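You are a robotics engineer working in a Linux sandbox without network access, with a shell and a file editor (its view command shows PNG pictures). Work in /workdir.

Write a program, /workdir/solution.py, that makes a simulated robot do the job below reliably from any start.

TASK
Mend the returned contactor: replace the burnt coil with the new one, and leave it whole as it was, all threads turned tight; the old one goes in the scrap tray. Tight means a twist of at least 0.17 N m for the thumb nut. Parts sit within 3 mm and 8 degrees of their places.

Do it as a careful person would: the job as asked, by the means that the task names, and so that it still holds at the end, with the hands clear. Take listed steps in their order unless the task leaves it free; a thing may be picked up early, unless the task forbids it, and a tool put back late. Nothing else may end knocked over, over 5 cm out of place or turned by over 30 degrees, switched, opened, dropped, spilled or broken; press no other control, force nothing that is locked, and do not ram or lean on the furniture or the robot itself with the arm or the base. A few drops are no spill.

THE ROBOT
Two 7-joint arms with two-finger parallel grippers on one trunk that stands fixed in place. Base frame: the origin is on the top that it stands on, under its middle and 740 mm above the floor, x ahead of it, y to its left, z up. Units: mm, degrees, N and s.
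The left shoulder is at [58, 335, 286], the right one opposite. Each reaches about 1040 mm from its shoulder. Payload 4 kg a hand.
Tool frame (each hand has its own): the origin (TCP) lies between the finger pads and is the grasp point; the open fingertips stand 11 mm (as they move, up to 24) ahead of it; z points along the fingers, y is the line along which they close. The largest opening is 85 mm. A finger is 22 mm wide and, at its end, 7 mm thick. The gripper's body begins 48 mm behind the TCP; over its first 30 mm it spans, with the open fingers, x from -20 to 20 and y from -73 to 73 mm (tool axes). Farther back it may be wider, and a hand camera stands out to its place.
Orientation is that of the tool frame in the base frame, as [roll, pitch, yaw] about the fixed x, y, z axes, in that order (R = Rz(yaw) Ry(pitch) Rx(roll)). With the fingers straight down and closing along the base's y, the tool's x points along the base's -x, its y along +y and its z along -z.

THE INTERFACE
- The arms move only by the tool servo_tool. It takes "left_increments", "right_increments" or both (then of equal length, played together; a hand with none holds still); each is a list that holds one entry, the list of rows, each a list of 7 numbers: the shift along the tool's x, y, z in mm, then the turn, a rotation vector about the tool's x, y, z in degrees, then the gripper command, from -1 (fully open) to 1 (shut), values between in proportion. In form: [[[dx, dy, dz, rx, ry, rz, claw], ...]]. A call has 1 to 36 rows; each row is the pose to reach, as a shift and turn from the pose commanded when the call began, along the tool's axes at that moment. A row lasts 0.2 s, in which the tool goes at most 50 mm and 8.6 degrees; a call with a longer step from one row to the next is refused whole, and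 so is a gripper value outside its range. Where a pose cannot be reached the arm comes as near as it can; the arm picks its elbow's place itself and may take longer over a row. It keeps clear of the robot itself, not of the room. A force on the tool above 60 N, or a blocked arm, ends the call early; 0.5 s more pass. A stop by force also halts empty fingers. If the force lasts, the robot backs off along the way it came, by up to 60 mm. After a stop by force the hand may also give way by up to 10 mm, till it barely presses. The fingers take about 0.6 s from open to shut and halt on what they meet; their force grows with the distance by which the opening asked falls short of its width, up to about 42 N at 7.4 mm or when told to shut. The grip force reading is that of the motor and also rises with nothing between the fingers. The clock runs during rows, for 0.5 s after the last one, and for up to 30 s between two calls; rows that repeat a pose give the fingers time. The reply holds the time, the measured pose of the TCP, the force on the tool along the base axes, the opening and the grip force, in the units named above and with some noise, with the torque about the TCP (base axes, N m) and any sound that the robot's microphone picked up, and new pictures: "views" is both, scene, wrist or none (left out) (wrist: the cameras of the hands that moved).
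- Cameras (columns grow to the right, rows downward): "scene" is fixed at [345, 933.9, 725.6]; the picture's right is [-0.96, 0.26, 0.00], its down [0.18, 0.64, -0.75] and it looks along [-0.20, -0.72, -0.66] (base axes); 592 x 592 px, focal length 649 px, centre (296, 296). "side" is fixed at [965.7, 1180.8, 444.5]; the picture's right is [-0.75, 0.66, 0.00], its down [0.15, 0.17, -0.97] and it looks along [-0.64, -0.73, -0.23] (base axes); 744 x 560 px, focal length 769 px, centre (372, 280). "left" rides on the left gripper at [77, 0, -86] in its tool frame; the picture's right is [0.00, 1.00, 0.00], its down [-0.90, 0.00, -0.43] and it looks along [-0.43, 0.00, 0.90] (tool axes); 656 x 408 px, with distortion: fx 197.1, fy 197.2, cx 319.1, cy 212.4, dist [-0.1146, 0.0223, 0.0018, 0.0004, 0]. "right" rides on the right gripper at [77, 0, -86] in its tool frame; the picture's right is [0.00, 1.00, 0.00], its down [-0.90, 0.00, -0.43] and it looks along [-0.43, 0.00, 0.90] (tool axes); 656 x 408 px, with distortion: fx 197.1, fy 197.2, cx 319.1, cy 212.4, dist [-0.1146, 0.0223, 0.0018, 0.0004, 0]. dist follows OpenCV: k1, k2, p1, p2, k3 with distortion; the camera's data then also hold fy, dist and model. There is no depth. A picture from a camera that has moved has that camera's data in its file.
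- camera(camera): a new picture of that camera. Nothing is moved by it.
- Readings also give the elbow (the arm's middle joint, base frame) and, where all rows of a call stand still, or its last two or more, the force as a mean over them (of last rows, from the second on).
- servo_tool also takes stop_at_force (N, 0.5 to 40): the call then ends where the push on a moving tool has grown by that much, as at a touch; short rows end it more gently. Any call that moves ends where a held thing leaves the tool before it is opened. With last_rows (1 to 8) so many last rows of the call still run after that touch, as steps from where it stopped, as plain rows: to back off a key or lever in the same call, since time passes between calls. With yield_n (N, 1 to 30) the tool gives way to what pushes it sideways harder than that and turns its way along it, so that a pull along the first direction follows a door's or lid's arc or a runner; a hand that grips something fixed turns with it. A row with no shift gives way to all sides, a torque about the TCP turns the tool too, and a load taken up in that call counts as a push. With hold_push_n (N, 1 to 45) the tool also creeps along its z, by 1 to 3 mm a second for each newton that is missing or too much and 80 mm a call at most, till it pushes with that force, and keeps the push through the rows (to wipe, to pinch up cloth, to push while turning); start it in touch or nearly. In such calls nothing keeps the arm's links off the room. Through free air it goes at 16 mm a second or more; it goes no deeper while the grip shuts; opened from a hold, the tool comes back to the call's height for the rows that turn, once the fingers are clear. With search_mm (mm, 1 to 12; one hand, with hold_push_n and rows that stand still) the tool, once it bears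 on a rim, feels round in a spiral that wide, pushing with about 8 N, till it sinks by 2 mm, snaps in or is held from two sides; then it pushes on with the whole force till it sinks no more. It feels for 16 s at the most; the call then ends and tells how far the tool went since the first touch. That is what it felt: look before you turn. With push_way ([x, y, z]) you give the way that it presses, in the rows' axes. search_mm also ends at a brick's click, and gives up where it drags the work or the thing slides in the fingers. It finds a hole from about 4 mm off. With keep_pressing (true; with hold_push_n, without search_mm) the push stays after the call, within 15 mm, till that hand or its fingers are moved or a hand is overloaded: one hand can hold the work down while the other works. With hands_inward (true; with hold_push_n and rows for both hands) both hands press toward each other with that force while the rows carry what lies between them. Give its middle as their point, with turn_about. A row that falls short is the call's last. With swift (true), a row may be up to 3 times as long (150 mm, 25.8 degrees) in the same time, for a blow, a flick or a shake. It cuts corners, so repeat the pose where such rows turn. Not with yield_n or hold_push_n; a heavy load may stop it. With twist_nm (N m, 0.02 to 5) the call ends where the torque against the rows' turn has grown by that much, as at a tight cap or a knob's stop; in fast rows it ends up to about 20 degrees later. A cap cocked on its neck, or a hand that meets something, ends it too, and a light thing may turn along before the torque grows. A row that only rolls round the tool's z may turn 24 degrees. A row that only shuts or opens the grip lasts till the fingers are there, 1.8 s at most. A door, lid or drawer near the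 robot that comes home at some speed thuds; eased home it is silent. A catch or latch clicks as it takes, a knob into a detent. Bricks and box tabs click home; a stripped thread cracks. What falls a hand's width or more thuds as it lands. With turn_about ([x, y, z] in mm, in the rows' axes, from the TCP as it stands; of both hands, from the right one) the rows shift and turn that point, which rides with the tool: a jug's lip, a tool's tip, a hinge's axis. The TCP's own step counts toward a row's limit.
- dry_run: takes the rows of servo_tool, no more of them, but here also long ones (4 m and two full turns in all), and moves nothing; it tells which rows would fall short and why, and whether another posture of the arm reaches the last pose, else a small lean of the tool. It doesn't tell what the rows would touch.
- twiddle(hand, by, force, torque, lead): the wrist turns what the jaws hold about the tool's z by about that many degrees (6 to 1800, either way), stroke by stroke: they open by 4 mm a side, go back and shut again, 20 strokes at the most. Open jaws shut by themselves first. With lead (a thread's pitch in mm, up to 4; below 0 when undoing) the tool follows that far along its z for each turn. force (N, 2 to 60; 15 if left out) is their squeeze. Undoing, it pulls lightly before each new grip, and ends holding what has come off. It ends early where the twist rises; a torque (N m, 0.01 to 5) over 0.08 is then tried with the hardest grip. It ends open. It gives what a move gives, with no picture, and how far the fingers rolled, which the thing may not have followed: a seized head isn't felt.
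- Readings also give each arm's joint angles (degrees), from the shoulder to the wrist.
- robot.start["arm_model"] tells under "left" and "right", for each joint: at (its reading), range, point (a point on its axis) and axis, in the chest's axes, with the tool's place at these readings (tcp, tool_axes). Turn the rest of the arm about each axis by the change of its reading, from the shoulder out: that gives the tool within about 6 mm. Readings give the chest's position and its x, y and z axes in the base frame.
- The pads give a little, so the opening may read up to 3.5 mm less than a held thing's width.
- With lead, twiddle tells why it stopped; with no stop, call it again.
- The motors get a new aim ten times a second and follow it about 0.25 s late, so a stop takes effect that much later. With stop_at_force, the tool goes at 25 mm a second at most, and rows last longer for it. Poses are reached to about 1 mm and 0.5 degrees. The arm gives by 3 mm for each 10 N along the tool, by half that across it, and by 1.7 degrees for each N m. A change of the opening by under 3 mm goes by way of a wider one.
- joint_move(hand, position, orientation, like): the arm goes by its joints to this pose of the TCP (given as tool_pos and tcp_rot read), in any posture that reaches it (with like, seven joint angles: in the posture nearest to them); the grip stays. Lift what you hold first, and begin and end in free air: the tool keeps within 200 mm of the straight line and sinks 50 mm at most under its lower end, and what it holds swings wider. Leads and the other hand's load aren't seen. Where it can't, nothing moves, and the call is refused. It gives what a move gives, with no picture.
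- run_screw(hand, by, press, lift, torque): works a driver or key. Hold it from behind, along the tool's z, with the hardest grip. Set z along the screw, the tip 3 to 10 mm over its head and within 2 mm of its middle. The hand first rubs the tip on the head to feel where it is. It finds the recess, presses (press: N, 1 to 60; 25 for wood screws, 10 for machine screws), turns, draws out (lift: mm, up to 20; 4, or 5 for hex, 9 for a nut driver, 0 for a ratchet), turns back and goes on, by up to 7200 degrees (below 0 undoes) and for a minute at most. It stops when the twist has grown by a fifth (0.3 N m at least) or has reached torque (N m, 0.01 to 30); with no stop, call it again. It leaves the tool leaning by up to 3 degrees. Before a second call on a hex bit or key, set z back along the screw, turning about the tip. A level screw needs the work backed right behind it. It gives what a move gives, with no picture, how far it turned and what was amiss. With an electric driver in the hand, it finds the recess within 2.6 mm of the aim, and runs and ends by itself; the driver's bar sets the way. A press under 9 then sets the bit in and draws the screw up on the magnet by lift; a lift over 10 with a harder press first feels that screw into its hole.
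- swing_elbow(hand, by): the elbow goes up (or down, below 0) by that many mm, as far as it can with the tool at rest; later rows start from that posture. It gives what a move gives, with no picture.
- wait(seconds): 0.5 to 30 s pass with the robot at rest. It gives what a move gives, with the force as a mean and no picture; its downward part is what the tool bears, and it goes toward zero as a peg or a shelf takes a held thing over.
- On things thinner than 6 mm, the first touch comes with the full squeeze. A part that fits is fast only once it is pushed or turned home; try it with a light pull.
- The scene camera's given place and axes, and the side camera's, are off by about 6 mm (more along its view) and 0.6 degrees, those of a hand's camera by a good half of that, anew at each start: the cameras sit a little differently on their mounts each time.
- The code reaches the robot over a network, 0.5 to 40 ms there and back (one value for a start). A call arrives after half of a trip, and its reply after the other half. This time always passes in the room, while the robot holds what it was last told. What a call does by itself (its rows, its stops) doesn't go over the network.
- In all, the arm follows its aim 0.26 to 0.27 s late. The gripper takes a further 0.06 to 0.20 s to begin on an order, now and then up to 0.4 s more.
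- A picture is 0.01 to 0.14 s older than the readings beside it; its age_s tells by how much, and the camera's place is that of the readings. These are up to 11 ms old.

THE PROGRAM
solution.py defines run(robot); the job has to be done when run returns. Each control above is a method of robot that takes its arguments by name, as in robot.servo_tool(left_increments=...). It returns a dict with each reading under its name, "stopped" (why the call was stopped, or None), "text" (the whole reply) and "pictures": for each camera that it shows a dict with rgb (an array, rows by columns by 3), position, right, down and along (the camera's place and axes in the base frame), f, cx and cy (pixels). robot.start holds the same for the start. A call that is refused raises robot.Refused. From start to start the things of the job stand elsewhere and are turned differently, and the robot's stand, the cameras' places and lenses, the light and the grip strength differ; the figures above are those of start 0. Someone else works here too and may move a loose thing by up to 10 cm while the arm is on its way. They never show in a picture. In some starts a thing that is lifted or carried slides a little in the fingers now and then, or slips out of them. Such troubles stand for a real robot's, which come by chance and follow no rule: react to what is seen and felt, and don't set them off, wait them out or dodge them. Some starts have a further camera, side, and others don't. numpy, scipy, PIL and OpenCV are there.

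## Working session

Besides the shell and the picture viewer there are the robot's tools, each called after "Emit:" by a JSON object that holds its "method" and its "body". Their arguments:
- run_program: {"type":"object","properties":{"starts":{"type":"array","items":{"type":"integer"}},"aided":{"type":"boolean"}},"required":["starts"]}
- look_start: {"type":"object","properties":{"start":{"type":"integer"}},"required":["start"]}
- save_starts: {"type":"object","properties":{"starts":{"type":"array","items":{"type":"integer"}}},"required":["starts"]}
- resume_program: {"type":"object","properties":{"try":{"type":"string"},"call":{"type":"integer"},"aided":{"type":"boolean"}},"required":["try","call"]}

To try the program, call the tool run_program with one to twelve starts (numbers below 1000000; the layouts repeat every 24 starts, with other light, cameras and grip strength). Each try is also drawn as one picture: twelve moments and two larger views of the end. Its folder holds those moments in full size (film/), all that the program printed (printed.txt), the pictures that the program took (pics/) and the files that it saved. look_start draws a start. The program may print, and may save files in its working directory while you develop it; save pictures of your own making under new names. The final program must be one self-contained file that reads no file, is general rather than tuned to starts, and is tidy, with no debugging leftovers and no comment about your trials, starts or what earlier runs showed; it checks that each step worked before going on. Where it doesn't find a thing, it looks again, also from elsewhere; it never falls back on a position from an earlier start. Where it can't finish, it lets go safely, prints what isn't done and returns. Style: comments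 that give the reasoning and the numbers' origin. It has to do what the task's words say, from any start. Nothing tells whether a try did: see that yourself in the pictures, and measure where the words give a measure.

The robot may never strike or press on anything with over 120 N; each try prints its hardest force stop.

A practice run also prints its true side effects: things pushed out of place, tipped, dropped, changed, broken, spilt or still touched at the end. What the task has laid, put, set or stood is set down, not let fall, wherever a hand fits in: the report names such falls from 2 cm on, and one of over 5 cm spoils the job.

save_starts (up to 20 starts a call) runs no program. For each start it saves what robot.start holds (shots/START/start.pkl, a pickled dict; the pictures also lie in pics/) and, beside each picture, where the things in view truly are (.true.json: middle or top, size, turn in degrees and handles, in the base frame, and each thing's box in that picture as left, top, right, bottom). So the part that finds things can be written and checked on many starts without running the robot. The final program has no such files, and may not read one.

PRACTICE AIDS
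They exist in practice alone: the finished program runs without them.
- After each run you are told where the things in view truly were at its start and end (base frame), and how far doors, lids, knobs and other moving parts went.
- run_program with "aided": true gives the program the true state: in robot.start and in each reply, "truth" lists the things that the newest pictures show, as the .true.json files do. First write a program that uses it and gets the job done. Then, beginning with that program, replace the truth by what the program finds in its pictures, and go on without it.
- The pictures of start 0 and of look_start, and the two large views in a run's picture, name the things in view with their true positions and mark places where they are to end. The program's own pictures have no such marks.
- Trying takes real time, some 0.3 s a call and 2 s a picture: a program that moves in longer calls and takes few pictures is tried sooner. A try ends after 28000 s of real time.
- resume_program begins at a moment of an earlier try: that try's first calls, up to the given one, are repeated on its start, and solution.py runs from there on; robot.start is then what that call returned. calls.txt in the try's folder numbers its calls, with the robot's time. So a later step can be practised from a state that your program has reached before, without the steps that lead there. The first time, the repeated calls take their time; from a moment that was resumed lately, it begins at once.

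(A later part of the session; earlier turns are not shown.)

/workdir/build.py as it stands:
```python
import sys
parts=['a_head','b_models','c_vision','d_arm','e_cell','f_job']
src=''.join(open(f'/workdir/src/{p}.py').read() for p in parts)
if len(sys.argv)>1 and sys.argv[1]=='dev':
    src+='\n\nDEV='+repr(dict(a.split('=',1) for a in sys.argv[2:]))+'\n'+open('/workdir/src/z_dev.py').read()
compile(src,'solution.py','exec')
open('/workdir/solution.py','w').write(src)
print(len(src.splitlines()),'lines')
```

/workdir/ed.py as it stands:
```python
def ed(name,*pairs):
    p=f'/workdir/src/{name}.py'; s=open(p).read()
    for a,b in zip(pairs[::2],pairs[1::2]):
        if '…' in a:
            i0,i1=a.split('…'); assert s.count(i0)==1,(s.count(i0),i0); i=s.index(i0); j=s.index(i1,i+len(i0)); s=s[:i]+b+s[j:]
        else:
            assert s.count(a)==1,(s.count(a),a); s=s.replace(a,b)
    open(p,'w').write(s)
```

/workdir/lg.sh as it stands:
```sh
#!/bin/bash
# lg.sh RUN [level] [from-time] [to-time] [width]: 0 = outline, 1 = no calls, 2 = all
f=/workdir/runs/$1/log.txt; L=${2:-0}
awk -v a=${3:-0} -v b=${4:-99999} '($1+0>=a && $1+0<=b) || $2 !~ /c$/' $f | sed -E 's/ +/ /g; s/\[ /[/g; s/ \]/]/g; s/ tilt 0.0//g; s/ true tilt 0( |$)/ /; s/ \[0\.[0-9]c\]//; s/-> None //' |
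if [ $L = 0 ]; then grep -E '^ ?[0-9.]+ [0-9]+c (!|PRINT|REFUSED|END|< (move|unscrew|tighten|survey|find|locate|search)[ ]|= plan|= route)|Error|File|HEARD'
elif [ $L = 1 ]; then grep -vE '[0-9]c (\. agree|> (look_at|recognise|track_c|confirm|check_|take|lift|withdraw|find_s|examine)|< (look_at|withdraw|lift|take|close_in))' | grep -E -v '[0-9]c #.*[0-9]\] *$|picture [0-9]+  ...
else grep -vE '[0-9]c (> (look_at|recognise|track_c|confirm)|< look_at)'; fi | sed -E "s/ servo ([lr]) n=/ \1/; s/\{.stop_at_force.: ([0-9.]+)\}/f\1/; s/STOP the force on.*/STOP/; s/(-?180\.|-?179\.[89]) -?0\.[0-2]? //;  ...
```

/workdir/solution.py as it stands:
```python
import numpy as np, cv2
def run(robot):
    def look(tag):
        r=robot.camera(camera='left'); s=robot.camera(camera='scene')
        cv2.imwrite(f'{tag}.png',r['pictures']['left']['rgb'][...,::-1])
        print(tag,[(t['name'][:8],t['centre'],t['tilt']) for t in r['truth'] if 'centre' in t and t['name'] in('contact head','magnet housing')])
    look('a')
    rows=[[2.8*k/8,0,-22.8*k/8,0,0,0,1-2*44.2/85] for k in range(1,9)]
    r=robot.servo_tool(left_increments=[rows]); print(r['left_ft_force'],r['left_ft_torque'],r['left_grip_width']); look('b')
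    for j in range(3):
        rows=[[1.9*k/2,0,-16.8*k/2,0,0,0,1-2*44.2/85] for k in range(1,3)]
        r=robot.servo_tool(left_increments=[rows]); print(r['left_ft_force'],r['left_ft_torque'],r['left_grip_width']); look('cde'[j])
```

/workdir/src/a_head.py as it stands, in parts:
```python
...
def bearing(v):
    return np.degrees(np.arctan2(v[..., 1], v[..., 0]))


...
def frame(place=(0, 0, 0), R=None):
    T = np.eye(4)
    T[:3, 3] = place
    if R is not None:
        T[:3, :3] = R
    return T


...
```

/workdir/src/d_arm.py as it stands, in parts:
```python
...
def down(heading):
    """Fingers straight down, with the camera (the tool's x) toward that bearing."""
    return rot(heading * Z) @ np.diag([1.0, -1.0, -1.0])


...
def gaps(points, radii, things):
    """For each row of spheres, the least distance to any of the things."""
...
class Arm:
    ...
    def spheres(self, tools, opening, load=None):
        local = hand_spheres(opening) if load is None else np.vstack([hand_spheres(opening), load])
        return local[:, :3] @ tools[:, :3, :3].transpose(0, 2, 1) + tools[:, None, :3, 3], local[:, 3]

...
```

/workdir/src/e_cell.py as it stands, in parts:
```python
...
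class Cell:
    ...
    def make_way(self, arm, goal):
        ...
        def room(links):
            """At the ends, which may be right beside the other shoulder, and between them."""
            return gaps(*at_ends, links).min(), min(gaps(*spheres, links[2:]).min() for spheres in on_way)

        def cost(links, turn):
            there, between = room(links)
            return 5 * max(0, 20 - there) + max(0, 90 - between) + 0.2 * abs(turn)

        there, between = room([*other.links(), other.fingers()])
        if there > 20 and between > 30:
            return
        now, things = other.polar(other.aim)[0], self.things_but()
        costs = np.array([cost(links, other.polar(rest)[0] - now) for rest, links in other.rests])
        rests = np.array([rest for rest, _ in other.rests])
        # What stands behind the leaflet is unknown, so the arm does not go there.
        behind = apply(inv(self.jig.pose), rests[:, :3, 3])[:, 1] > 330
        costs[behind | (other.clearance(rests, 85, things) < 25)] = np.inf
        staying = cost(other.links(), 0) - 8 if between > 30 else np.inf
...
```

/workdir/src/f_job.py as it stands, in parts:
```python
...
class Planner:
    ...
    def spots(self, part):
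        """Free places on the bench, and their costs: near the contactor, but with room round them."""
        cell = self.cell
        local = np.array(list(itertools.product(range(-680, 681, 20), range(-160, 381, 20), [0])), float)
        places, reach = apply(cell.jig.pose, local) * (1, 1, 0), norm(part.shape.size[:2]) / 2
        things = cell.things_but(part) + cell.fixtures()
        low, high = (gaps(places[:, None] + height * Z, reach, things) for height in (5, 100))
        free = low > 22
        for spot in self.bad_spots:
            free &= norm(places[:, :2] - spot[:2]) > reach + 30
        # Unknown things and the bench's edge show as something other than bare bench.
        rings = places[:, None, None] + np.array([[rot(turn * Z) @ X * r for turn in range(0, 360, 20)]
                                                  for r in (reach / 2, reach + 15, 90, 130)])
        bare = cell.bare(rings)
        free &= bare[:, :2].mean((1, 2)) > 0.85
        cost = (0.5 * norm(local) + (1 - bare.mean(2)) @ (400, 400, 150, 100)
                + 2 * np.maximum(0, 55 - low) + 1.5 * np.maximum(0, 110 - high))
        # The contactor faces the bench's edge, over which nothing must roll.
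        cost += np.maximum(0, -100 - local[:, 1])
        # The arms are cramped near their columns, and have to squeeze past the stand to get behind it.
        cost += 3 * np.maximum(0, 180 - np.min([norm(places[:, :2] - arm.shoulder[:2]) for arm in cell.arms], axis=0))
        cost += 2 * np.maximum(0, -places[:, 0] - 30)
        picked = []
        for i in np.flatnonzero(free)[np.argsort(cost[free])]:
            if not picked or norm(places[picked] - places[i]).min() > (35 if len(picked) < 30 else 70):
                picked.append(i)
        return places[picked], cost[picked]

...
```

View /workdir/pics/m.png

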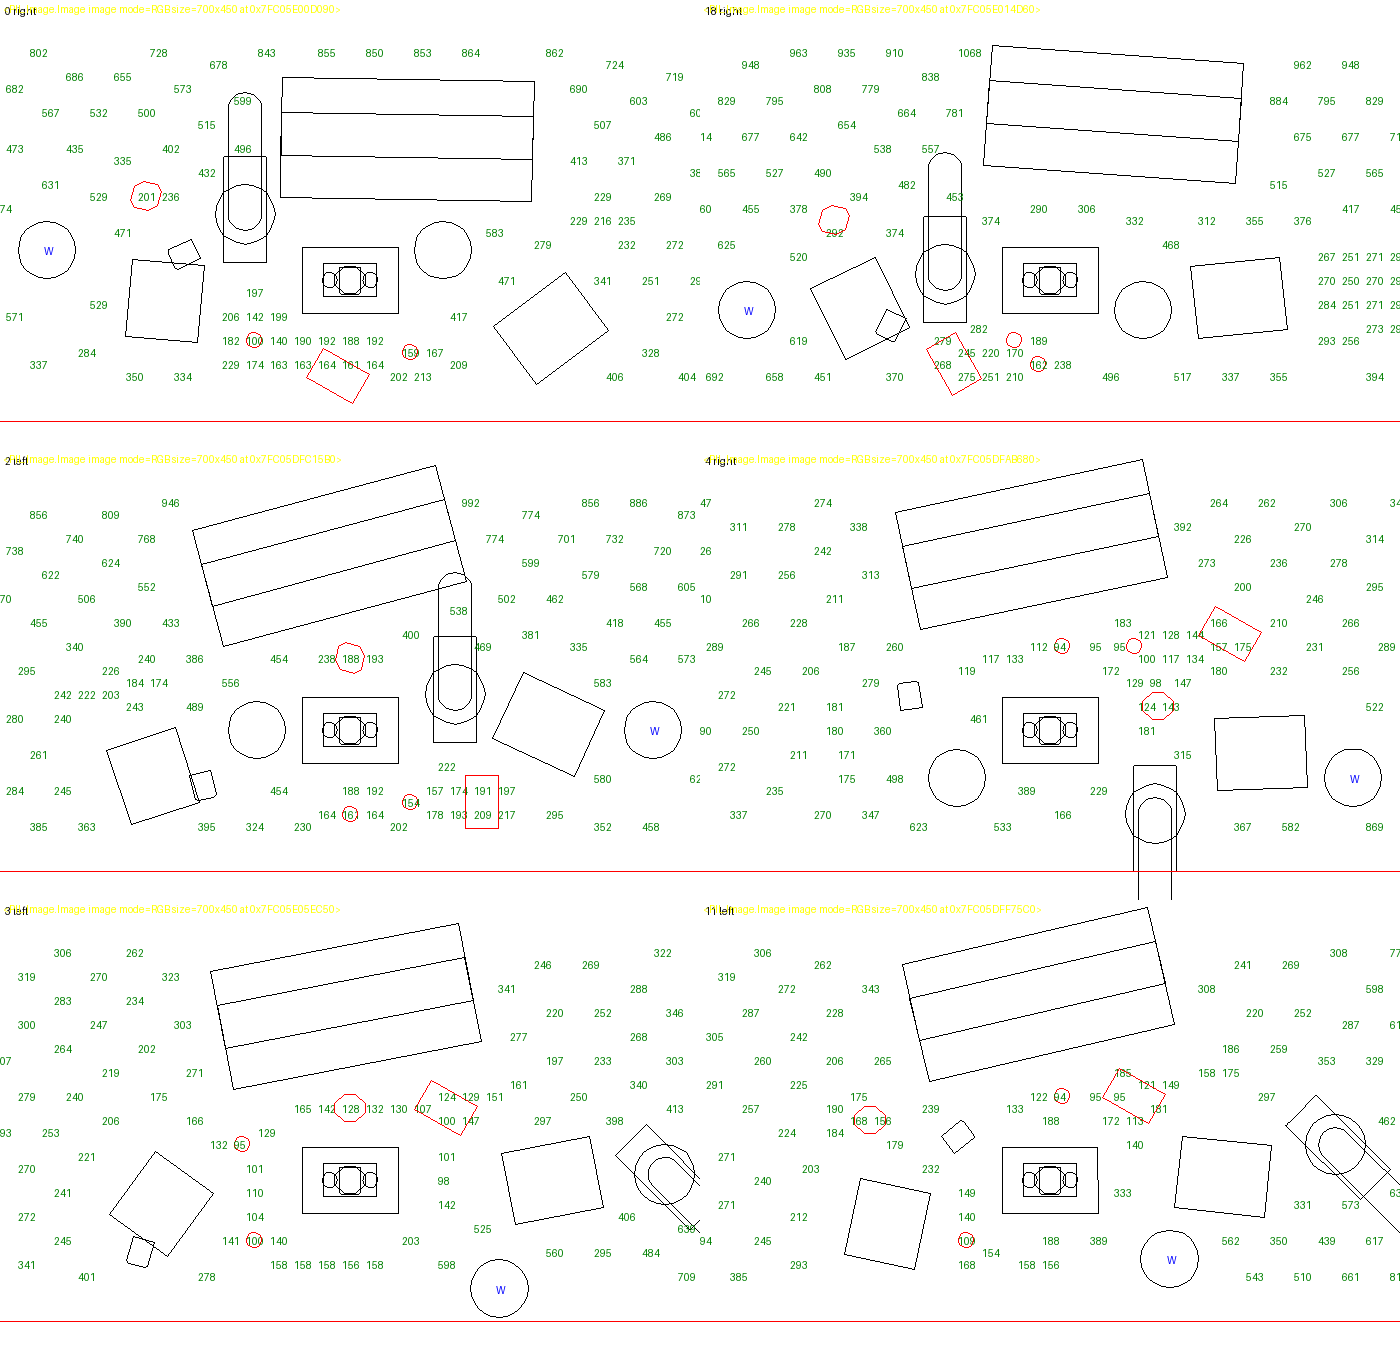

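```bash
cd /workdir; python3 - <<'E'
from ed import ed
ed('e_cell','''        def cost(links, turn):…        there, between = room([*other''',
'''        def cost(links, turn):
            there, between = room(links)
            return 5 * max(0, 20 - there) + max(0, 90 - between) + 0.2 * abs(turn) + 3 * max(0, 20 - at_work(links))

        def at_work(links):
            """The worker will be back at the contactor before long."""
            if arm is not self.worker:
                return 20
            outward = down(bearing(self.housing.centre - arm.shoulder))
            over = np.array([frame(self.housing.centre + rise * Z, outward) for rise in (30, 70, 110)])
            return gaps(*arm.spheres(over, 85), links).min()

''')
ed('f_job',"cost += np.maximum(0, -100 - local[:, 1])","cost += np.maximum(0, reach - 120 - local[:, 1])")
E
(OMP_NUM_THREADS=1 timeout 550 python3 mock.py 0,2,3,4,5,6,7,9,10,13,16 > /tmp/m1.txt 2>&1 & OMP_NUM_THREADS=1 timeout 550 python3 mock.py 8,11,12,14,18,1,17,19,20,21,22,23 > /tmp/m2.txt 2>&1; wait); cat /tmp/m1.txt /tmp/m2.txt | sed 's/np.float64//'
```

```text
0 right ok lifts 11 drops 0 calls 239 t 617 cpu 8 tight ((3.4), [110.0, 209.0, 131.0]) other 22 strokes [120.0, 216.0]
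2 left ok lifts 11 drops 0 calls 256 t 640 cpu 9 tight ((-5.1), [60.0, -209.0, 134.0]) other 22 strokes [216.0, 84.0]
3 left ok lifts 10 drops 0 calls 210 t 545 cpu 3 tight ((44.5), [226.0, 106.0, 150.0]) other 3 strokes [216.0, 216.0]
4 right ok lifts 11 drops 0 calls 229 t 575 cpu 4 tight ((-3.2), [140.0, 209.0, 130.0]) other 7 strokes [216.0, 168.0]
5 left ok lifts 12 drops 0 calls 275 t 669 cpu 11 tight ((-4.9), [60.0, -209.0, 130.0]) other 22 strokes [216.0, 84.0]
6 left ok lifts 10 drops 0 calls 211 t 557 cpu 3 tight ((116.3), [52.0, -65.0, 380.0]) other 3 strokes [216.0, 216.0]
7 left ok lifts 10 drops 0 calls 211 t 556 cpu 3 tight ((109.5), [369.0, 73.0, 340.0]) other 2 strokes [216.0, 216.0]
9 left ok lifts 10 drops 0 calls 211 t 566 cpu 4 tight ((43.0), [374.0, 40.0, 309.0]) other 2 strokes [216.0, 216.0]
10 right ok lifts 11 drops 0 calls 230 t 577 cpu 5 tight ((-7.6), [140.0, 209.0, 130.0]) other 5 strokes [216.0, 168.0]
13 right ok lifts 11 drops 0 calls 227 t 572 cpu 5 tight ((-5.5), [140.0, 209.0, 130.0]) other 7 strokes [216.0, 168.0]
16 right ok lifts 11 drops 0 calls 226 t 567 cpu 5 tight ((-2.9), [140.0, 209.0, 186.0]) other 2 strokes [216.0, 168.0]
8 right ok lifts 11 drops 0 calls 231 t 586 cpu 5 tight ((-2.9), [140.0, 209.0, 130.0]) other 7 strokes [216.0, 168.0]
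11 left ok lifts 10 drops 0 calls 208 t 549 cpu 3 tight ((83.9), [294.0, 180.0, 149.0]) other 2 strokes [216.0, 216.0]
12 left ok lifts 10 drops 0 calls 209 t 556 cpu 3 tight ((85.4), [183.0, 134.0, 150.0]) other 1 strokes [216.0, 216.0]
14 right ok lifts 11 drops 0 calls 240 t 609 cpu 9 tight ((3.6), [110.0, 209.0, 133.0]) other 23 strokes [120.0, 216.0]
18 right ok lifts 12 drops 0 calls 255 t 664 cpu 16 tight ((4.5), [10.0, 209.0, 135.0]) other 21 strokes [120.0, 216.0]
1 left ok lifts 10 drops 0 calls 206 t 553 cpu 3 tight ((176.5), [293.0, 228.0, 152.0]) other 2 strokes [216.0, 216.0]
17 left ok lifts 10 drops 0 calls 207 t 540 cpu 3 tight ((39.6), [51.0, -106.0, 380.0]) other 1 strokes [216.0, 216.0]
19 left ok lifts 10 drops 0 calls 212 t 562 cpu 3 tight ((34.5), [375.0, 26.0, 323.0]) other 2 strokes [216.0, 216.0]
20 left ok lifts 11 drops 0 calls 224 t 585 cpu 5 tight ((42.3), [237.0, 208.0, 100.0]) other 16 strokes [216.0, 216.0]
21 right ok lifts 11 drops 0 calls 228 t 584 cpu 4 tight ((-3.1), [140.0, 209.0, 130.0]) other 20 strokes [216.0, 168.0]
22 right ok lifts 11 drops 0 calls 233 t 594 cpu 8 tight ((-3.2), [140.0, 209.0, 130.0]) other 19 strokes [216.0, 168.0]
23 left ok lifts 11 drops 0 calls 227 t 599 cpu 6 tight ((49.4), [124.0, -146.0, 380.0]) other 17 strokes [216.0, 216.0]
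```

```bash
cd /workdir; python3 build.py dev limit=2400; (OMP_NUM_THREADS=1 nice -n 19 timeout 1500 python3 mock.py 0,2,3,4,5,6,8,11,14,18 0.25 1 > /tmp/m1.txt 2>&1 &) ; true
```

```text
2291 lines
```

Emit:
{"method": "run_program", "body": {"starts": [0,2,5,18,7,10], "aided": true}}

```text
start 0: the program ran to its end; ended at 1070 s after 475 calls; force stops 0; side effects: none; picture: runs/027_start0/film.png
truly, at the start (base frame, mm): new coil middle [68.0, -102.0, 22.0], turned 25.0 degrees; contact head middle [110.0, 175.0, 79.0], turned 90.0 degrees; thumb nut middle [110.0, 141.0, 110.0], turned 90.0 degrees; thumb nut middle [110.0, 209.0, 110.0], turned 90.0 degrees; burnt coil middle [112.0, 175.0, 42.0], turned 90.0 degrees; scrap tray top [191.0, 510.0, 4.0], turned 127.0 degrees; magnet housing middle [110.0, 175.0, 62.0], turned 90.0 degrees; spare coil kit board middle [145.0, -133.0, 4.0], turned 85.0 degrees; repair jig middle [110.0, 175.0, 9.0], turned 90.0 degrees; scrap tray middle [191.0, 510.0, 15.0], turned 127.0 degrees
truly, at the end (base frame, mm): new coil middle [111.0, 176.0, 42.0], turned 89.0 degrees; sprung armature middle [109.0, 176.0, 70.0], turned -91.0 degrees; contact head middle [109.0, 176.0, 79.0], turned 89.0 degrees; thumb nut middle [109.0, 141.0, 110.0], turned 14.0 degrees; thumb nut middle [110.0, 209.0, 110.0], turned -5.0 degrees; burnt coil middle [199.0, 492.0, 21.0], turned -90.0 degrees; scrap tray top [191.0, 510.0, 4.0], turned 127.0 degrees; magnet housing middle [110.0, 175.0, 62.0], turned 89.0 degrees; repair jig middle [110.0, 175.0, 9.0], turned 90.0 degrees; coil change leaflet middle [-119.0, 270.0, 133.0], turned 89.0 degrees; spare coil kit board middle [145.0, -133.0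, 4.0], turned 85.0 degrees; yellow box middle [-50.0, 655.0, 8.0], turned 91.0 degrees; scrap tray middle [191.0, 510.0, 15.0], turned 127.0 degrees
Trying again: a part slipped out of the fingers.
solution.py:1227: RuntimeWarning: Mean of empty slice.
  return 2 * max(0, inside.mean() - 0.2)
  ret = ret.dtype.type(ret / rcount)
Trying again: a part slipped out of the fingers.
Trying again: a part slipped out of the fingers.
The contactor is mended.

start 2: the program ran to its end; ended at 1247 s after 497 calls; force stops 0; side effects: none; picture: runs/027_start2/film.png
truly, at the start (base frame, mm): new coil middle [153.0, -420.0, 21.0], turned 103.0 degrees; contact head middle [60.0, -175.0, 79.0], turned 90.0 degrees; thumb nut middle [60.0, -209.0, 110.0], turned 90.0 degrees; thumb nut middle [60.0, -141.0, 110.0], turned 90.0 degrees; burnt coil middle [62.0, -175.0, 42.0], turned 90.0 degrees; scrap tray top [51.0, 156.0, 4.0], turned 65.0 degrees; spare coil kit board middle [137.0, -503.0, 4.0], turned 108.0 degrees
truly, at the end (base frame, mm): new coil middle [169.0, -191.0, 18.0], turned 51.0 degrees; sprung armature middle [-60.0, -196.0, 21.0], turned 31.0 degrees; contact head middle [218.0, 66.0, 23.0], turned -120.0 degrees; thumb nut middle [199.0, -74.0, 9.0], turned 0.0 degrees; thumb nut middle [207.0, -175.0, 9.0], turned 12.0 degrees; burnt coil middle [54.0, 148.0, 21.0], turned 120.0 degrees; scrap tray top [51.0, 156.0, 4.0], turned 65.0 degrees; magnet housing middle [60.0, -175.0, 62.0], turned 90.0 degrees; repair jig middle [60.0, -175.0, 9.0], turned 90.0 degrees; coil change leaflet middle [-225.0, -208.0, 133.0], turned 105.0 degrees; scrap tray middle [51.0, 156.0, 15.0], turned 65.0 degrees; spare coil kit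 board middle [137.0, -503.0, 4.0], turned 108.0 degrees
Trying again: the left arm fell short of a pose.
solution.py:1227: RuntimeWarning: Mean of empty slice.
  return 2 * max(0, inside.mean() - 0.2)
  ret = ret.dtype.type(ret / rcount)
Trying again: the new coil is not where it was.
Trying again: the new coil does not sit right.
Trying again: the new coil does not sit right.
Trying again: the new coil does not sit right.
Trying again: the new coil does not sit right.
Trying again: the new coil does not sit right.
Trying again: the new coil does not sit right.
Trying again: a part slipped out of the fingers.
Stopped: a part slipped out of the fingers. Not done: fit the new coil; fit the armature; fit the head; put on and tighten a thumb nut; put on and tighten a thumb nut.

start 5: the program ran to its end; ended at 882 s after 407 calls; force stops 0; side effects: none; picture: runs/027_start5/film.png
truly, at the start (base frame, mm): new coil middle [209.0, -444.0, 17.0], turned 90.0 degrees; contact head middle [60.0, -175.0, 79.0], turned 90.0 degrees; thumb nut middle [60.0, -209.0, 110.0], turned 90.0 degrees; thumb nut middle [60.0, -141.0, 110.0], turned 90.0 degrees; burnt coil middle [61.0, -175.0, 42.0], turned 90.0 degrees; scrap tray top [134.0, 86.0, 4.0], turned 97.0 degrees; spare coil kit board middle [81.0, -517.0, 4.0], turned 125.0 degrees
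truly, at the end (base frame, mm): new coil middle [-39.0, 124.0, 17.0], turned -150.0 degrees; sprung armature middle [-60.0, -176.0, 21.0], turned 30.0 degrees; contact head middle [220.0, -295.0, 23.0], turned 90.0 degrees; thumb nut middle [179.0, -75.0, 9.0], turned -33.0 degrees; thumb nut middle [200.0, -175.0, 9.0], turned 59.0 degrees; burnt coil middle [131.0, 85.0, 21.0], turned -30.0 degrees; scrap tray top [134.0, 86.0, 4.0], turned 97.0 degrees; yellow box middle [-100.0, 305.0, 8.0], turned 91.0 degrees; scrap tray middle [134.0, 86.0, 15.0], turned 97.0 degrees; magnet housing middle [59.0, -175.0, 62.0], turned 90.0 degrees; repair jig middle [60.0, -175.0, 9.0], turned 90.0 degrees
solution.py:1227: RuntimeWarning: Mean of empty slice.
  return 2 * max(0, inside.mean() - 0.2)
  ret = ret.dtype.type(ret / rcount)
Trying again: the fingers met something beside the new coil.
Trying again: the left arm has no free way.
Trying again: the left arm has no free way.
Trying again: the left arm has no free way.
Trying again: the left arm has no free way.
Trying again: the left arm has no free way.
Trying again: the left arm has no free way.
Trying again: the left arm has no free way.
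Stopped: the left arm has no free way. Not done: fit the new coil; fit the armature; fit the head; put on and tighten a thumb nut; put on and tighten a thumb nut.

start 18: the program ran to its end; ended at 1090 s after 461 calls; force stops 0; side effects: none; picture: runs/027_start18/film.png
truly, at the start (base frame, mm): new coil middle [87.0, -91.0, 25.0], turned 64.0 degrees; contact head middle [10.0, 175.0, 79.0], turned 90.0 degrees; thumb nut middle [10.0, 141.0, 110.0], turned 90.0 degrees; thumb nut middle [10.0, 209.0, 110.0], turned 90.0 degrees; burnt coil middle [12.0, 175.0, 42.0], turned 90.0 degrees; scrap tray top [40.0, 490.0, 4.0], turned 96.0 degrees
truly, at the end (base frame, mm): new coil middle [12.0, 175.0, 42.0], turned 89.0 degrees; contact head middle [10.0, 175.0, 79.0], turned 90.0 degrees; thumb nut middle [10.0, 141.0, 110.0], turned 13.0 degrees; thumb nut middle [10.0, 209.0, 110.0], turned -90.0 degrees; burnt coil middle [39.0, 504.0, 21.0], turned -90.0 degrees; scrap tray top [40.0, 490.0, 4.0], turned 96.0 degrees; magnet housing middle [10.0, 175.0, 62.0], turned 89.0 degrees; repair jig middle [10.0, 175.0, 9.0], turned 90.0 degrees; coil change leaflet middle [-261.0, 281.0, 133.0], turned 86.0 degrees; spare coil kit board middle [57.0, -141.0, 4.0], turned 116.0 degrees; scrap tray middle [40.0, 490.0, 15.0], turned 96.0 degrees
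solution.py:1227: RuntimeWarning: Mean of empty slice.
  return 2 * max(0, inside.mean() - 0.2)
  ret = ret.dtype.type(ret / rcount)
Trying again: the thumb nut is not where it was.
The contactor is mended.

start 7: the program ran to its end; ended at 846 s after 390 calls; force stops 0; side effects: none; picture: runs/027_start7/film.png
truly, at the start (base frame, mm): new coil middle [700.0, 673.0, 17.0], turned 164.0 degrees; contact head middle [364.0, 378.0, 79.0], turned -135.0 degrees; thumb nut middle [388.0, 402.0, 110.0], turned -135.0 degrees; thumb nut middle [340.0, 354.0, 110.0], turned -135.0 degrees; burnt coil middle [363.0, 379.0, 42.0], turned -135.0 degrees; scrap tray top [123.0, 130.0, 4.0], turned -157.0 degrees; magnet housing middle [364.0, 378.0, 62.0], turned -135.0 degrees; repair jig middle [364.0, 378.0, 9.0], turned -135.0 degrees; coil change leaflet middle [591.0, 209.0, 133.0], turned -120.0 degrees; spare coil kit board middle [536.0, 595.0, 4.0], turned -114.0 degrees; scrap tray middle [123.0, 130.0, 15.0], turned -157.0 degrees; yellow box middle [138.0, -74.0, 8.0], turned -134.0 degrees
truly, at the end (base frame, mm): new coil middle [364.0, 380.0, 42.0], turned -136.0 degrees; contact head middle [365.0, 378.0, 79.0], turned -136.0 degrees; thumb nut middle [389.0, 402.0, 110.0], turned 121.0 degrees; thumb nut middle [340.0, 355.0, 110.0], turned 79.0 degrees; burnt coil middle [124.0, 124.0, 21.0], turned 105.0 degrees; scrap tray top [123.0, 130.0, 4.0], turned -157.0 degrees; magnet housing middle [364.0, 378.0, 62.0], turned -136.0 degrees; repair jig middle [364.0, 378.0, 9.0], turned -135.0 degrees; coil change leaflet middle [591.0, 209.0, 133.0], turned -120.0 degrees; spare coil kit board middle [536.0, 595.0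, 4.0], turned -114.0 degrees; scrap tray middle [123.0, 130.0, 15.0], turned -157.0 degrees
solution.py:1227: RuntimeWarning: Mean of empty slice.
  return 2 * max(0, inside.mean() - 0.2)
  ret = ret.dtype.type(ret / rcount)
The contactor is mended.

start 10: the program ran to its end; ended at 999 s after 491 calls; force stops 0; side effects: none; picture: runs/027_start10/film.png
truly, at the start (base frame, mm): new coil middle [197.0, 318.0, 17.0], turned 80.0 degrees; contact head middle [140.0, 175.0, 79.0], turned -90.0 degrees; thumb nut middle [140.0, 209.0, 110.0], turned -90.0 degrees; thumb nut middle [140.0, 141.0, 110.0], turned -90.0 degrees; burnt coil middle [138.0, 175.0, 42.0], turned -90.0 degrees; scrap tray top [58.0, -149.0, 4.0], turned -92.0 degrees; coil change leaflet middle [442.0, 132.0, 133.0], turned -85.0 degrees; magnet housing middle [140.0, 175.0, 62.0], turned -90.0 degrees; spare coil kit board middle [108.0, 465.0, 4.0], turned -74.0 degrees; repair jig middle [140.0, 175.0, 9.0], turned -90.0 degrees; yellow box middle [300.0, -305.0, 8.0], turned -89.0 degrees
truly, at the end (base frame, mm): new coil middle [138.0, 174.0, 42.0], turned -91.0 degrees; contact head middle [140.0, 175.0, 79.0], turned -91.0 degrees; thumb nut middle [140.0, 209.0, 110.0], turned 37.0 degrees; thumb nut middle [139.0, 141.0, 110.0], turned 97.0 degrees; burnt coil middle [59.0, -135.0, 21.0], turned -119.0 degrees; scrap tray top [58.0, -149.0, 4.0], turned -92.0 degrees; magnet housing middle [140.0, 175.0, 62.0], turned -91.0 degrees; repair jig middle [140.0, 175.0, 9.0], turned -90.0 degrees; coil change leaflet middle [442.0, 132.0, 133.0], turned -85.0 degrees; spare coil kit board middle [108.0, 465.0, 4.0], turned -74.0 degrees;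 scrap tray middle [58.0, -149.0, 15.0], turned -92.0 degrees
solution.py:1227: RuntimeWarning: Mean of empty slice.
  return 2 * max(0, inside.mean() - 0.2)
  ret = ret.dtype.type(ret / rcount)
Trying again: a part slipped out of the fingers.
The contactor is mended.
```

```bash
cd /workdir; cat /tmp/m1.txt | grep -v 'slipped' | cut -c1-200; ./lg.sh 027_start2 0 0 9999 200 | head -70
```

```text
Trying again: there is no way to move the armature.
Trying again: there is no way to move the armature.
Trying again: there is no way to move the armature.
Trying again: there is no way to move the armature.
Trying again: there is no way to move the armature.
0 right STUCK fit the armature: there is no way to move the armature LAST ['armature up[ 0.6  0.  -0.8] at[-117.   49.]'] lifts 7 drops 2 calls 172 t 467 cpu 5 tight (np.float64(3.4), [110.0, 209.0, 1
2 left ok lifts 12 drops 1 calls 277 t 724 cpu 11 tight (np.float64(-5.1), [60.0, -209.0, 134.0]) other 30 strokes [216.0, 84.0]
3 left ok lifts 15 drops 2 calls 271 t 694 cpu 13 tight (np.float64(44.5), [226.0, 106.0, 150.0]) other 16 strokes [216.0, 216.0]
4 right ok lifts 20 drops 7 calls 363 t 936 cpu 14 tight (np.float64(-3.2), [140.0, 209.0, 130.0]) other 80 strokes [216.0, 168.0]
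5 left ok lifts 15 drops 3 calls 319 t 782 cpu 16 tight (np.float64(-4.9), [60.0, -209.0, 130.0]) other 42 strokes [216.0, 84.0]
6 left ok lifts 12 drops 1 calls 238 t 636 cpu 14 tight (np.float64(27.7), [287.0, 282.0, 380.0]) other 17 strokes [216.0, 216.0]
8 right ok lifts 15 drops 4 calls 286 t 724 cpu 19 tight (np.float64(-2.9), [140.0, 209.0, 130.0]) other 9 strokes [216.0, 168.0]
11 left ok lifts 22 drops 8 calls 359 t 880 cpu 27 tight (np.float64(31.9), [81.0, -113.0, 364.0]) other 1 strokes [216.0, 216.0]
14 right ok lifts 17 drops 3 calls 315 t 763 cpu 24 tight (np.float64(3.6), [110.0, 209.0, 133.0]) other 24 strokes [120.0, 216.0]
18 right ok lifts 17 drops 4 calls 329 t 872 cpu 30 tight (np.float64(4.5), [10.0, 209.0, 135.0]) other 72 strokes [120.0, 216.0]
 68.6 18c < survey housing: c=[60.2 -175. 62.] yaw 90.2 | err [0.2 0. 0.] dyaw 0.2 [16.8c]
 98.1 19c < find new coil: c=[152.7 -420.4 20.3] yaw 102.1 tilt 17.0 | err [-0.3 -0.1 0.2] dyaw -0.9 true tilt 17 [1.6c]
 203.0 20c < unscrew thumb nut: c=[59.3 -141.5 137.2] yaw 90.1 tilt 0.2 | err [0.3 -0.5 -0.8] dyaw 104.1
 203.0 20c = plan(thumb nut, aside, Grasp(left at [0. 0.5 29.4] y=[1. -0.3 0.] z=[0. -0. -1.] w=24.7 o=39)) -> Step(Grasp(left at [0. 0.5 29.4] y=[1. -0.3 0.] z=[0. -0. -1.] w=24.7 o=39) -> [199.8 -17
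 217.9 20c < move thumb nut: c=[200.8 -173.8 8.5] yaw 90.5 | err [0.8 0.2 -0.5] dyaw 93.5
 234.3 21c ! close_in NoWay the left arm fell short of a pose
 234.3 21c ! unscrew NoWay the left arm fell short of a pose
 234.3 21c PRINT Trying again: the left arm fell short of a pose.
 374.4 22c < unscrew thumb nut: c=[59.2 -208.8 140.1] yaw 90.1 tilt 0.1 | err [0.2 0.2 0.1] dyaw 121.1 [1.0c]
 374.4 22c = plan(thumb nut, aside, Grasp(left at [-0. -0. 26.8] y=[-0.9 0.4 -0.] z=[0. 0. -1.] w=24.7 o=39)) -> Step(Grasp(left at [-0. -0. 26.8] y=[-0.9 0.4 -0.] z=[0. 0. -1.] w=24.7 o=39) -> [198.7
 388.4 22c < move thumb nut: c=[198.2 -73.7 8.6] yaw 120.5 | err [-0.8 0.3 -0.4] dyaw 120.5
 388.4 22c = plan(head, aside, None) -> Step(Grasp(left at [0. 0. 36.] y=[0. 1. 0.] z=[-0.1 0. -1.] w=56.2 o=78) -> [217.8 65.9 0.] yaw -119.6 last=True) head: c=[59.4 -174.9 79.1] yaw 90.4 | err [0.4
 422.8 25c < move head: c=[217.9 66. 23.1] yaw -119.5 | err [-0.1 0. 0.1] dyaw 0.5 [2.6c]
 422.8 25c = plan(armature, aside, None) -> Step(Grasp(left at [0. 0. 40.] y=[0. 1. 0.] z=[-0.1 0. -1.] w=45.6 o=68) -> [-60.2 -195.7 0.] yaw 30.5 last=True) armature: c=[59.3 -175.4 70.1] yaw 89.8 | 
 453.4 26c < move armature: c=[-60.4 -195.8 21.1] yaw 30.3 | err [-0.4 0.2 0.1] dyaw -0.7 [1.1c]
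 482.3 27c < find scrap tray: c=[51.2 156.5 15.] yaw 65.0 | err [0.2 0.5 -0.] dyaw -0.0
 482.3 27c = plan(burnt coil, tray, None) -> Step(Grasp(left at [0. -1.5 33.] y=[0. 1. 0.] z=[-0.1 0. -1.] w=45.0 o=67) -> [46.7 161.2 11.3] yaw 120.5 tilt 24.0 last=True) burnt coil: c=[60.6 -175.3 4
 521.8 28c ! confirm Mishap the burnt coil is not where it was
 543.8 35c = route([484.4 84.9 380.] yaw -30.0 tilt 180.0) [6.0c]
 543.8 40c = route([293.8 194.9 380.] yaw -30.0 tilt 180.0) [5.6c]
 543.8 46c = route([389.1 139.9 380.] yaw -30.0 tilt 180.0) [5.8c]
 543.8 52c = route([320.8 260. 380.] yaw -15.0 tilt 180.0) [5.9c]
 543.8 58c = route([427.1 231.5 380.] yaw -15.0 tilt 180.0) [6.3c]
 579.6 64c = route([484.4 84.9 380.] yaw -30.0 tilt 180.0) [6.1c]
 579.6 70c = route([293.8 194.9 380.] yaw -30.0 tilt 180.0) [5.8c]
 579.6 77c = route([389.1 139.9 380.] yaw -30.0 tilt 180.0) [6.3c]
 579.6 83c = route([320.8 260. 380.] yaw -15.0 tilt 180.0) [6.2c]
 579.6 89c = route([427.1 231.5 380.] yaw -15.0 tilt 180.0) [6.3c]
 579.6 96c = route([533.3 203.1 380.] yaw -15.0 tilt 180.0) [6.6c]
 579.6 103c = route([550. 329.9 380.] yaw 0.0 tilt 180.0) [6.9c]
 579.6 110c = route([330. 329.9 380.] yaw 0.0 tilt 180.0) [6.8c]
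 579.6 117c = route([440. 329.9 380.] yaw 0.0 tilt 180.0) [7.1c]
 643.4 118c < locate burnt coil: c=[54. 148.3 19.5] yaw 120.2 | err [-0. 0.3 -0.5] dyaw 0.2 [89.6c]
 643.4 118c < move burnt coil: c=[54. 148.3 19.5] yaw 120.2 | err [-0. 0.3 -0.5] dyaw 0.2 [91.8c]
 643.4 119c = plan(new coil, seat, None) -> Step(Grasp(left at [0. -11.1 29.] y=[-1. -0. -0.] z=[0. 0.6 -0.8] w=36.0 o=58) -> [219.7 -275.2 0.1] yaw 150.3 last=False) new coil: c=[152.7 -420.4 20.3] y
 667.2 123c = route([194.2 -393.3 78.6] yaw -0.8 tilt 138.9) -> 4 legs [3.9c]
 683.7 123c ! confirm Mishap the new coil is not where it was
 683.7 123c ! close_in Mishap the new coil is not where it was
 683.7 123c ! move Mishap the new coil is not where it was
 683.7 123c PRINT Trying again: the new coil is not where it was.
 746.0 131c < search new coil: c=[176.9 -365.5 15.5] yaw 129.4 | err [-0.1 0.5 -0.5] dyaw -0.6 [2.3c]
 746.0 131c < locate new coil: c=[176.9 -365.5 15.5] yaw 129.4 | err [-0.1 0.5 -0.5] dyaw -0.6 [7.1c]
 746.0 132c = plan(new coil, seat, None) -> Step(Grasp(left at [0. -9.7 23.4] y=[1. 0. 0.] z=[0. 0.8 -0.6] w=36.0 o=58) -> [219.2 -274.7 0.1] yaw 120.3 last=False) new coil: c=[176.9 -365.5 15.5] yaw 
 788.2 133c = plan(new coil, seat, None) -> Step(Grasp(left at [0. -1.5 33.] y=[0. 1. 0.] z=[-0.1 0. -1.] w=45.0 o=67) -> [59. -175.6 25.] yaw 90.6 last=True) new coil: c=[220.1 -274.6 15.5] yaw 120.2
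 830.8 134c ! check_seat Mishap the new coil does not sit right
 830.8 134c ! insert Mishap the new coil does not sit right
 830.8 134c ! move Mishap the new coil does not sit right
 830.8 134c PRINT Trying again: the new coil does not sit right.
 857.2 136c < locate new coil: c=[62. -175.6 40.3] yaw 90.9 tilt 2.0 | err [-0. 0.4 -0.7] dyaw 0.9 [1.8c]
 857.2 136c = plan(new coil, seat, None) -> Step(Grasp(left at [0. -1.5 33.] y=[0. 1. 0.] z=[-0.1 0. -1.] w=45.0 o=67) -> [59.5 -175.3 25.] yaw 90.6 last=True) new coil: c=[62. -175.6 40.3] yaw 90.9 t
 901.1 138c ! check_seat Mishap the new coil does not sit right
 901.1 138c ! insert Mishap the new coil does not sit right
 901.1 138c ! move Mishap the new coil does not sit right
 901.1 138c PRINT Trying again: the new coil does not sit right.
 927.7 140c < locate new coil: c=[62.9 -175.1 40.5] yaw 90.4 tilt 2.5 | err [0.8 -0.1 -0.5] dyaw 0.4 [1.9c]
 927.7 140c = plan(new coil, seat, None) -> Step(Grasp(left at [0. -1.5 33.] y=[0. 1. 0.] z=[-0.1 0. -1.] w=45.0 o=67) -> [60.2 -175. 25.] yaw 90.3 last=True) new coil: c=[62.9 -175.1 40.5] yaw 90.4 t
 969.4 141c ! check_seat Mishap the new coil does not sit right
 969.4 141c ! insert Mishap the new coil does not sit right
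 969.4 141c ! move Mishap the new coil does not sit right
 969.4 141c PRINT Trying again: the new coil does not sit right.
 996.8 143c < locate new coil: c=[62.8 -175.8 39.8] yaw 88.7 tilt 3.4 | err [0.8 0.2 -1.2] dyaw 0.7 [1.8c]
 996.8 143c = plan(new coil, seat, None) -> Step(Grasp(left at [0. -1.5 33.] y=[0. 1. 0.] z=[-0.1 0. -1.] w=45.0 o=67) -> [60. -175.3 25.] yaw 89.9 last=True) new coil: c=[62.8 -175.8 39.8] yaw 88.7 t
1040.5 145c ! check_seat Mishap the new coil does not sit right
1040.5 145c ! insert Mishap the new coil does not sit right
1040.5 145c ! move Mishap the new coil does not sit right
1040.5 145c PRINT Trying again: the new coil does not sit right.
1071.9 147c < locate new coil: c=[62.5 -175.9 40.2] yaw 89.9 tilt 2.5 | err [0.4 0.1 -0.8] dyaw 0.9 [1.8c]
1071.9 147c = plan(new coil, seat, None) -> Step(Grasp(left at [0. -1.5 33.] y=[0. 1. 0.] z=[-0.1 0. -1.] w=45.0 o=67) -> [60. -175.2 25.] yaw 90.2 last=True) new coil: c=[62.5 -175.9 40.2] yaw 89.9 t
1116.9 148c ! check_seat Mishap the new coil does not sit right
1116.9 148c ! insert Mishap the new coil does not sit right
```

```bash
cd /workdir; ./lg.sh 027_start5 0 0 9999 220 | head -50
```

```text
 65.7 18c < survey housing: c=[59.8 -175. 62.] yaw 90.0 | err [-0.2 -0. -0.] dyaw 0.0 [16.7c]
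 80.0 19c < find new coil: c=[209.3 -444.6 13.9] yaw 89.6 tilt 3.0 | err [0.3 -0.5 -2.1] dyaw -0.4 [1.5c]
 193.7 20c < unscrew thumb nut: c=[59. -140.9 137.5] yaw 90.2 tilt 0.2 | err [0. 0.1 -0.5] dyaw 61.2 [1.1c]
 193.7 20c = plan(thumb nut, aside, Grasp(left at [-0.1 -0.3 28.7] y=[1. -0.3 0.] z=[0. -0. -1.] w=24.7 o=39)) -> Step(Grasp(left at [-0.1 -0.3 28.7] y=[1. -0.3 0.] z=[0. -0. -1.] w=24.7 o=39) -> [200. -175. 0.1] yaw 120
 207.8 21c < move thumb nut: c=[199.9 -175.1 8.5] yaw 120.1 | err [-0.1 -0.1 -0.5] dyaw 61.1
 394.1 22c < unscrew thumb nut: c=[59.2 -209.2 137.8] yaw 90.1 tilt 0.1 | err [0.2 -0.2 -0.2] dyaw 153.1 [1.0c]
 394.1 22c = plan(thumb nut, aside, Grasp(left at [-0.4 -0.4 28.2] y=[0.6 -0.8 0.] z=[0. 0. -1.] w=24.7 o=39)) -> Step(Grasp(left at [-0.4 -0.4 28.2] y=[0.6 -0.8 0.] z=[0. 0. -1.] w=24.7 o=39) -> [179.9 -75.5 0.1] yaw 12
 408.0 22c < move thumb nut: c=[178.8 -74.9 8.5] yaw 120.0 | err [-0.2 0.1 -0.5] dyaw 153.0
 408.0 22c = plan(head, aside, None) -> Step(Grasp(left at [0. 0. 36.] y=[0. 1. 0.] z=[-0.1 0. -1.] w=56.2 o=78) -> [220. -295.5 0.] yaw 90.0 last=True) head: c=[59.4 -175.3 79.1] yaw 90.3 | err [0.4 -0.3 0.1] dyaw 0.3
 437.6 24c < move head: c=[220.4 -295.2 23.1] yaw 89.8 | err [0.4 -0.2 0.1] dyaw -0.2 [1.4c]
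 437.6 24c = plan(armature, aside, None) -> Step(Grasp(left at [0. 0. 40.] y=[0. 1. 0.] z=[-0.1 0. -1.] w=45.6 o=68) -> [-60. -175.2 0.] yaw 30.0 last=True) armature: c=[59. -175.3 70.1] yaw 89.8 | err [0. -0.3 0.1] dyaw
 465.4 25c < move armature: c=[-60.4 -176.3 21.1] yaw 29.1 | err [-0.4 -0.3 0.1] dyaw -0.9 [1.1c]
 473.6 25c < find scrap tray: c=[130.2 86.2 15.] yaw 96.4 | err [-3.8 0.2 -0.] dyaw -0.6
 473.6 25c = plan(burnt coil, tray, None) -> Step(Grasp(left at [0. -1.5 33.] y=[0. 1. 0.] z=[-0.1 0. -1.] w=45.0 o=67) -> [131. 87.5 4.1] yaw -30.0 last=True) burnt coil: c=[60.4 -175.7 40.5] yaw 90.2 | err [-0.6 -0.7 -
 506.7 26c < move burnt coil: c=[130. 85.1 19.6] yaw -30.2 | err [-1. 0.1 -0.4] dyaw -0.2 [1.3c]
 506.7 30c = plan(new coil, seat, None) -> Step(Grasp(left at [5.2 -1.5 40.] y=[-0. -1. -0.] z=[-0.5 0. -0.9] w=45.0 o=67) -> [-38.9 123.7 0.1] yaw -150.1 last=False) new coil: c=[209.3 -444.6 13.9] yaw 89.6 tilt 3.0 | e
 554.1 31c = plan(new coil, seat, None) -> Step(Grasp(left at [0. -1.5 33.] y=[0. 1. 0.] z=[-0.1 0. -1.] w=45.0 o=67) -> [59.7 -175.5 25.] yaw 89.5 last=True) new coil: c=[-42.8 123.4 15.5] yaw -149.9 | err [-1.8 -0.6 -0
 566.2 31c ! close_in Mishap the fingers met something beside the new coil
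 566.2 31c ! move Mishap the fingers met something beside the new coil
 566.2 31c PRINT Trying again: the fingers met something beside the new coil.
 707.4 54c < search new coil: c=[4.9 97.4 14.1] yaw -149.1 tilt 0.8 | err [-0.1 -0.5 -1.9] dyaw 0.9 [17.4c]
 707.4 54c < locate new coil: c=[4.9 97.4 14.1] yaw -149.1 tilt 0.8 | err [-0.1 -0.5 -1.9] dyaw 0.9 [22.4c]
 707.4 57c = plan(new coil, seat, None) -> Step(Grasp(right at [-2.8 -1.5 31.9] y=[-0. -1. -0.] z=[0.3 0. -1.] w=45.0 o=67) -> [-38.9 123.7 0.1] yaw -150.1 last=False) new coil: c=[4.9 97.4 14.1] yaw -149.1 tilt 0.8 | er
 743.9 58c = plan(new coil, seat, None) -> Step(Grasp(left at [0. -1.5 33.] y=[0. 1. 0.] z=[-0.1 0. -1.] w=45.0 o=67) -> [59.7 -175.5 25.] yaw 89.5 last=True) new coil: c=[-39.5 124.4 15.5] yaw -149.9 | err [-0.5 0.4 -0.
 756.3 65c = route([-45.9 120.7 92.6] yaw 30.1 tilt 173.0) [6.5c]
 756.3 65c ! close_in NoWay the left arm has no free way
 756.3 65c ! move NoWay the left arm has no free way
 756.3 65c PRINT Trying again: the left arm has no free way.
 764.8 67c = plan(new coil, seat, None) -> Step(Grasp(left at [2.9 -1.5 31.9] y=[-0. -1. -0.] z=[-0.3 0. -1.] w=45.0 o=67) -> [-39.7 123.5 0.1] yaw 179.9 last=False) new coil: c=[-39.5 124.4 15.5] yaw -149.9 | err [-0.5 
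 776.5 75c = route([-55.5 115.1 89.9] yaw -149.9 tilt 165.0) [6.9c]
 776.5 75c ! close_in NoWay the left arm has no free way
 776.5 75c ! move NoWay the left arm has no free way
 776.5 75c PRINT Trying again: the left arm has no free way.
 785.3 75c = plan(new coil, seat, None) -> Step(Grasp(left at [0. -1.5 33.] y=[0. 1. 0.] z=[-0.1 0. -1.] w=45.0 o=67) -> [59.7 -175.5 25.] yaw 89.5 last=True) new coil: c=[-39.5 124.4 15.5] yaw -149.9 | err [-0.5 0.4 -0.
 794.6 81c = route([-45.9 120.7 92.6] yaw 30.1 tilt 173.0) [5.6c]
 794.6 81c ! close_in NoWay the left arm has no free way
 794.6 81c ! move NoWay the left arm has no free way
 794.6 81c PRINT Trying again: the left arm has no free way.
 802.2 83c = plan(new coil, seat, None) -> Step(Grasp(left at [2.9 -1.5 31.9] y=[-0. -1. -0.] z=[-0.3 0. -1.] w=45.0 o=67) -> [-39.7 123.5 0.1] yaw 179.9 last=False) new coil: c=[-39.5 124.4 15.5] yaw -149.9 | err [-0.5 
 813.5 89c = route([-55.5 115.1 89.9] yaw -149.9 tilt 165.0) [6.2c]
 813.5 89c ! close_in NoWay the left arm has no free way
 813.5 89c ! move NoWay the left arm has no free way
 813.5 89c PRINT Trying again: the left arm has no free way.
 821.7 90c = plan(new coil, seat, None) -> Step(Grasp(left at [0. -1.5 33.] y=[0. 1. 0.] z=[-0.1 0. -1.] w=45.0 o=67) -> [59.7 -175.5 25.] yaw 89.5 last=True) new coil: c=[-39.5 124.4 15.5] yaw -149.9 | err [-0.5 0.4 -0.
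 831.1 96c = route([-45.9 120.7 92.6] yaw 30.1 tilt 173.0) [6.0c]
 831.1 96c ! close_in NoWay the left arm has no free way
 831.1 96c ! move NoWay the left arm has no free way
 831.1 96c PRINT Trying again: the left arm has no free way.
 839.1 99c = plan(new coil, seat, None) -> Step(Grasp(left at [2.9 -1.5 31.9] y=[-0. -1. -0.] z=[-0.3 0. -1.] w=45.0 o=67) -> [-39.7 123.5 0.1] yaw 179.9 last=False) new coil: c=[-39.5 124.4 15.5] yaw -149.9 | err [-0.5 
 850.7 106c = route([-55.5 115.1 89.9] yaw -149.9 tilt 165.0) [6.7c]
```

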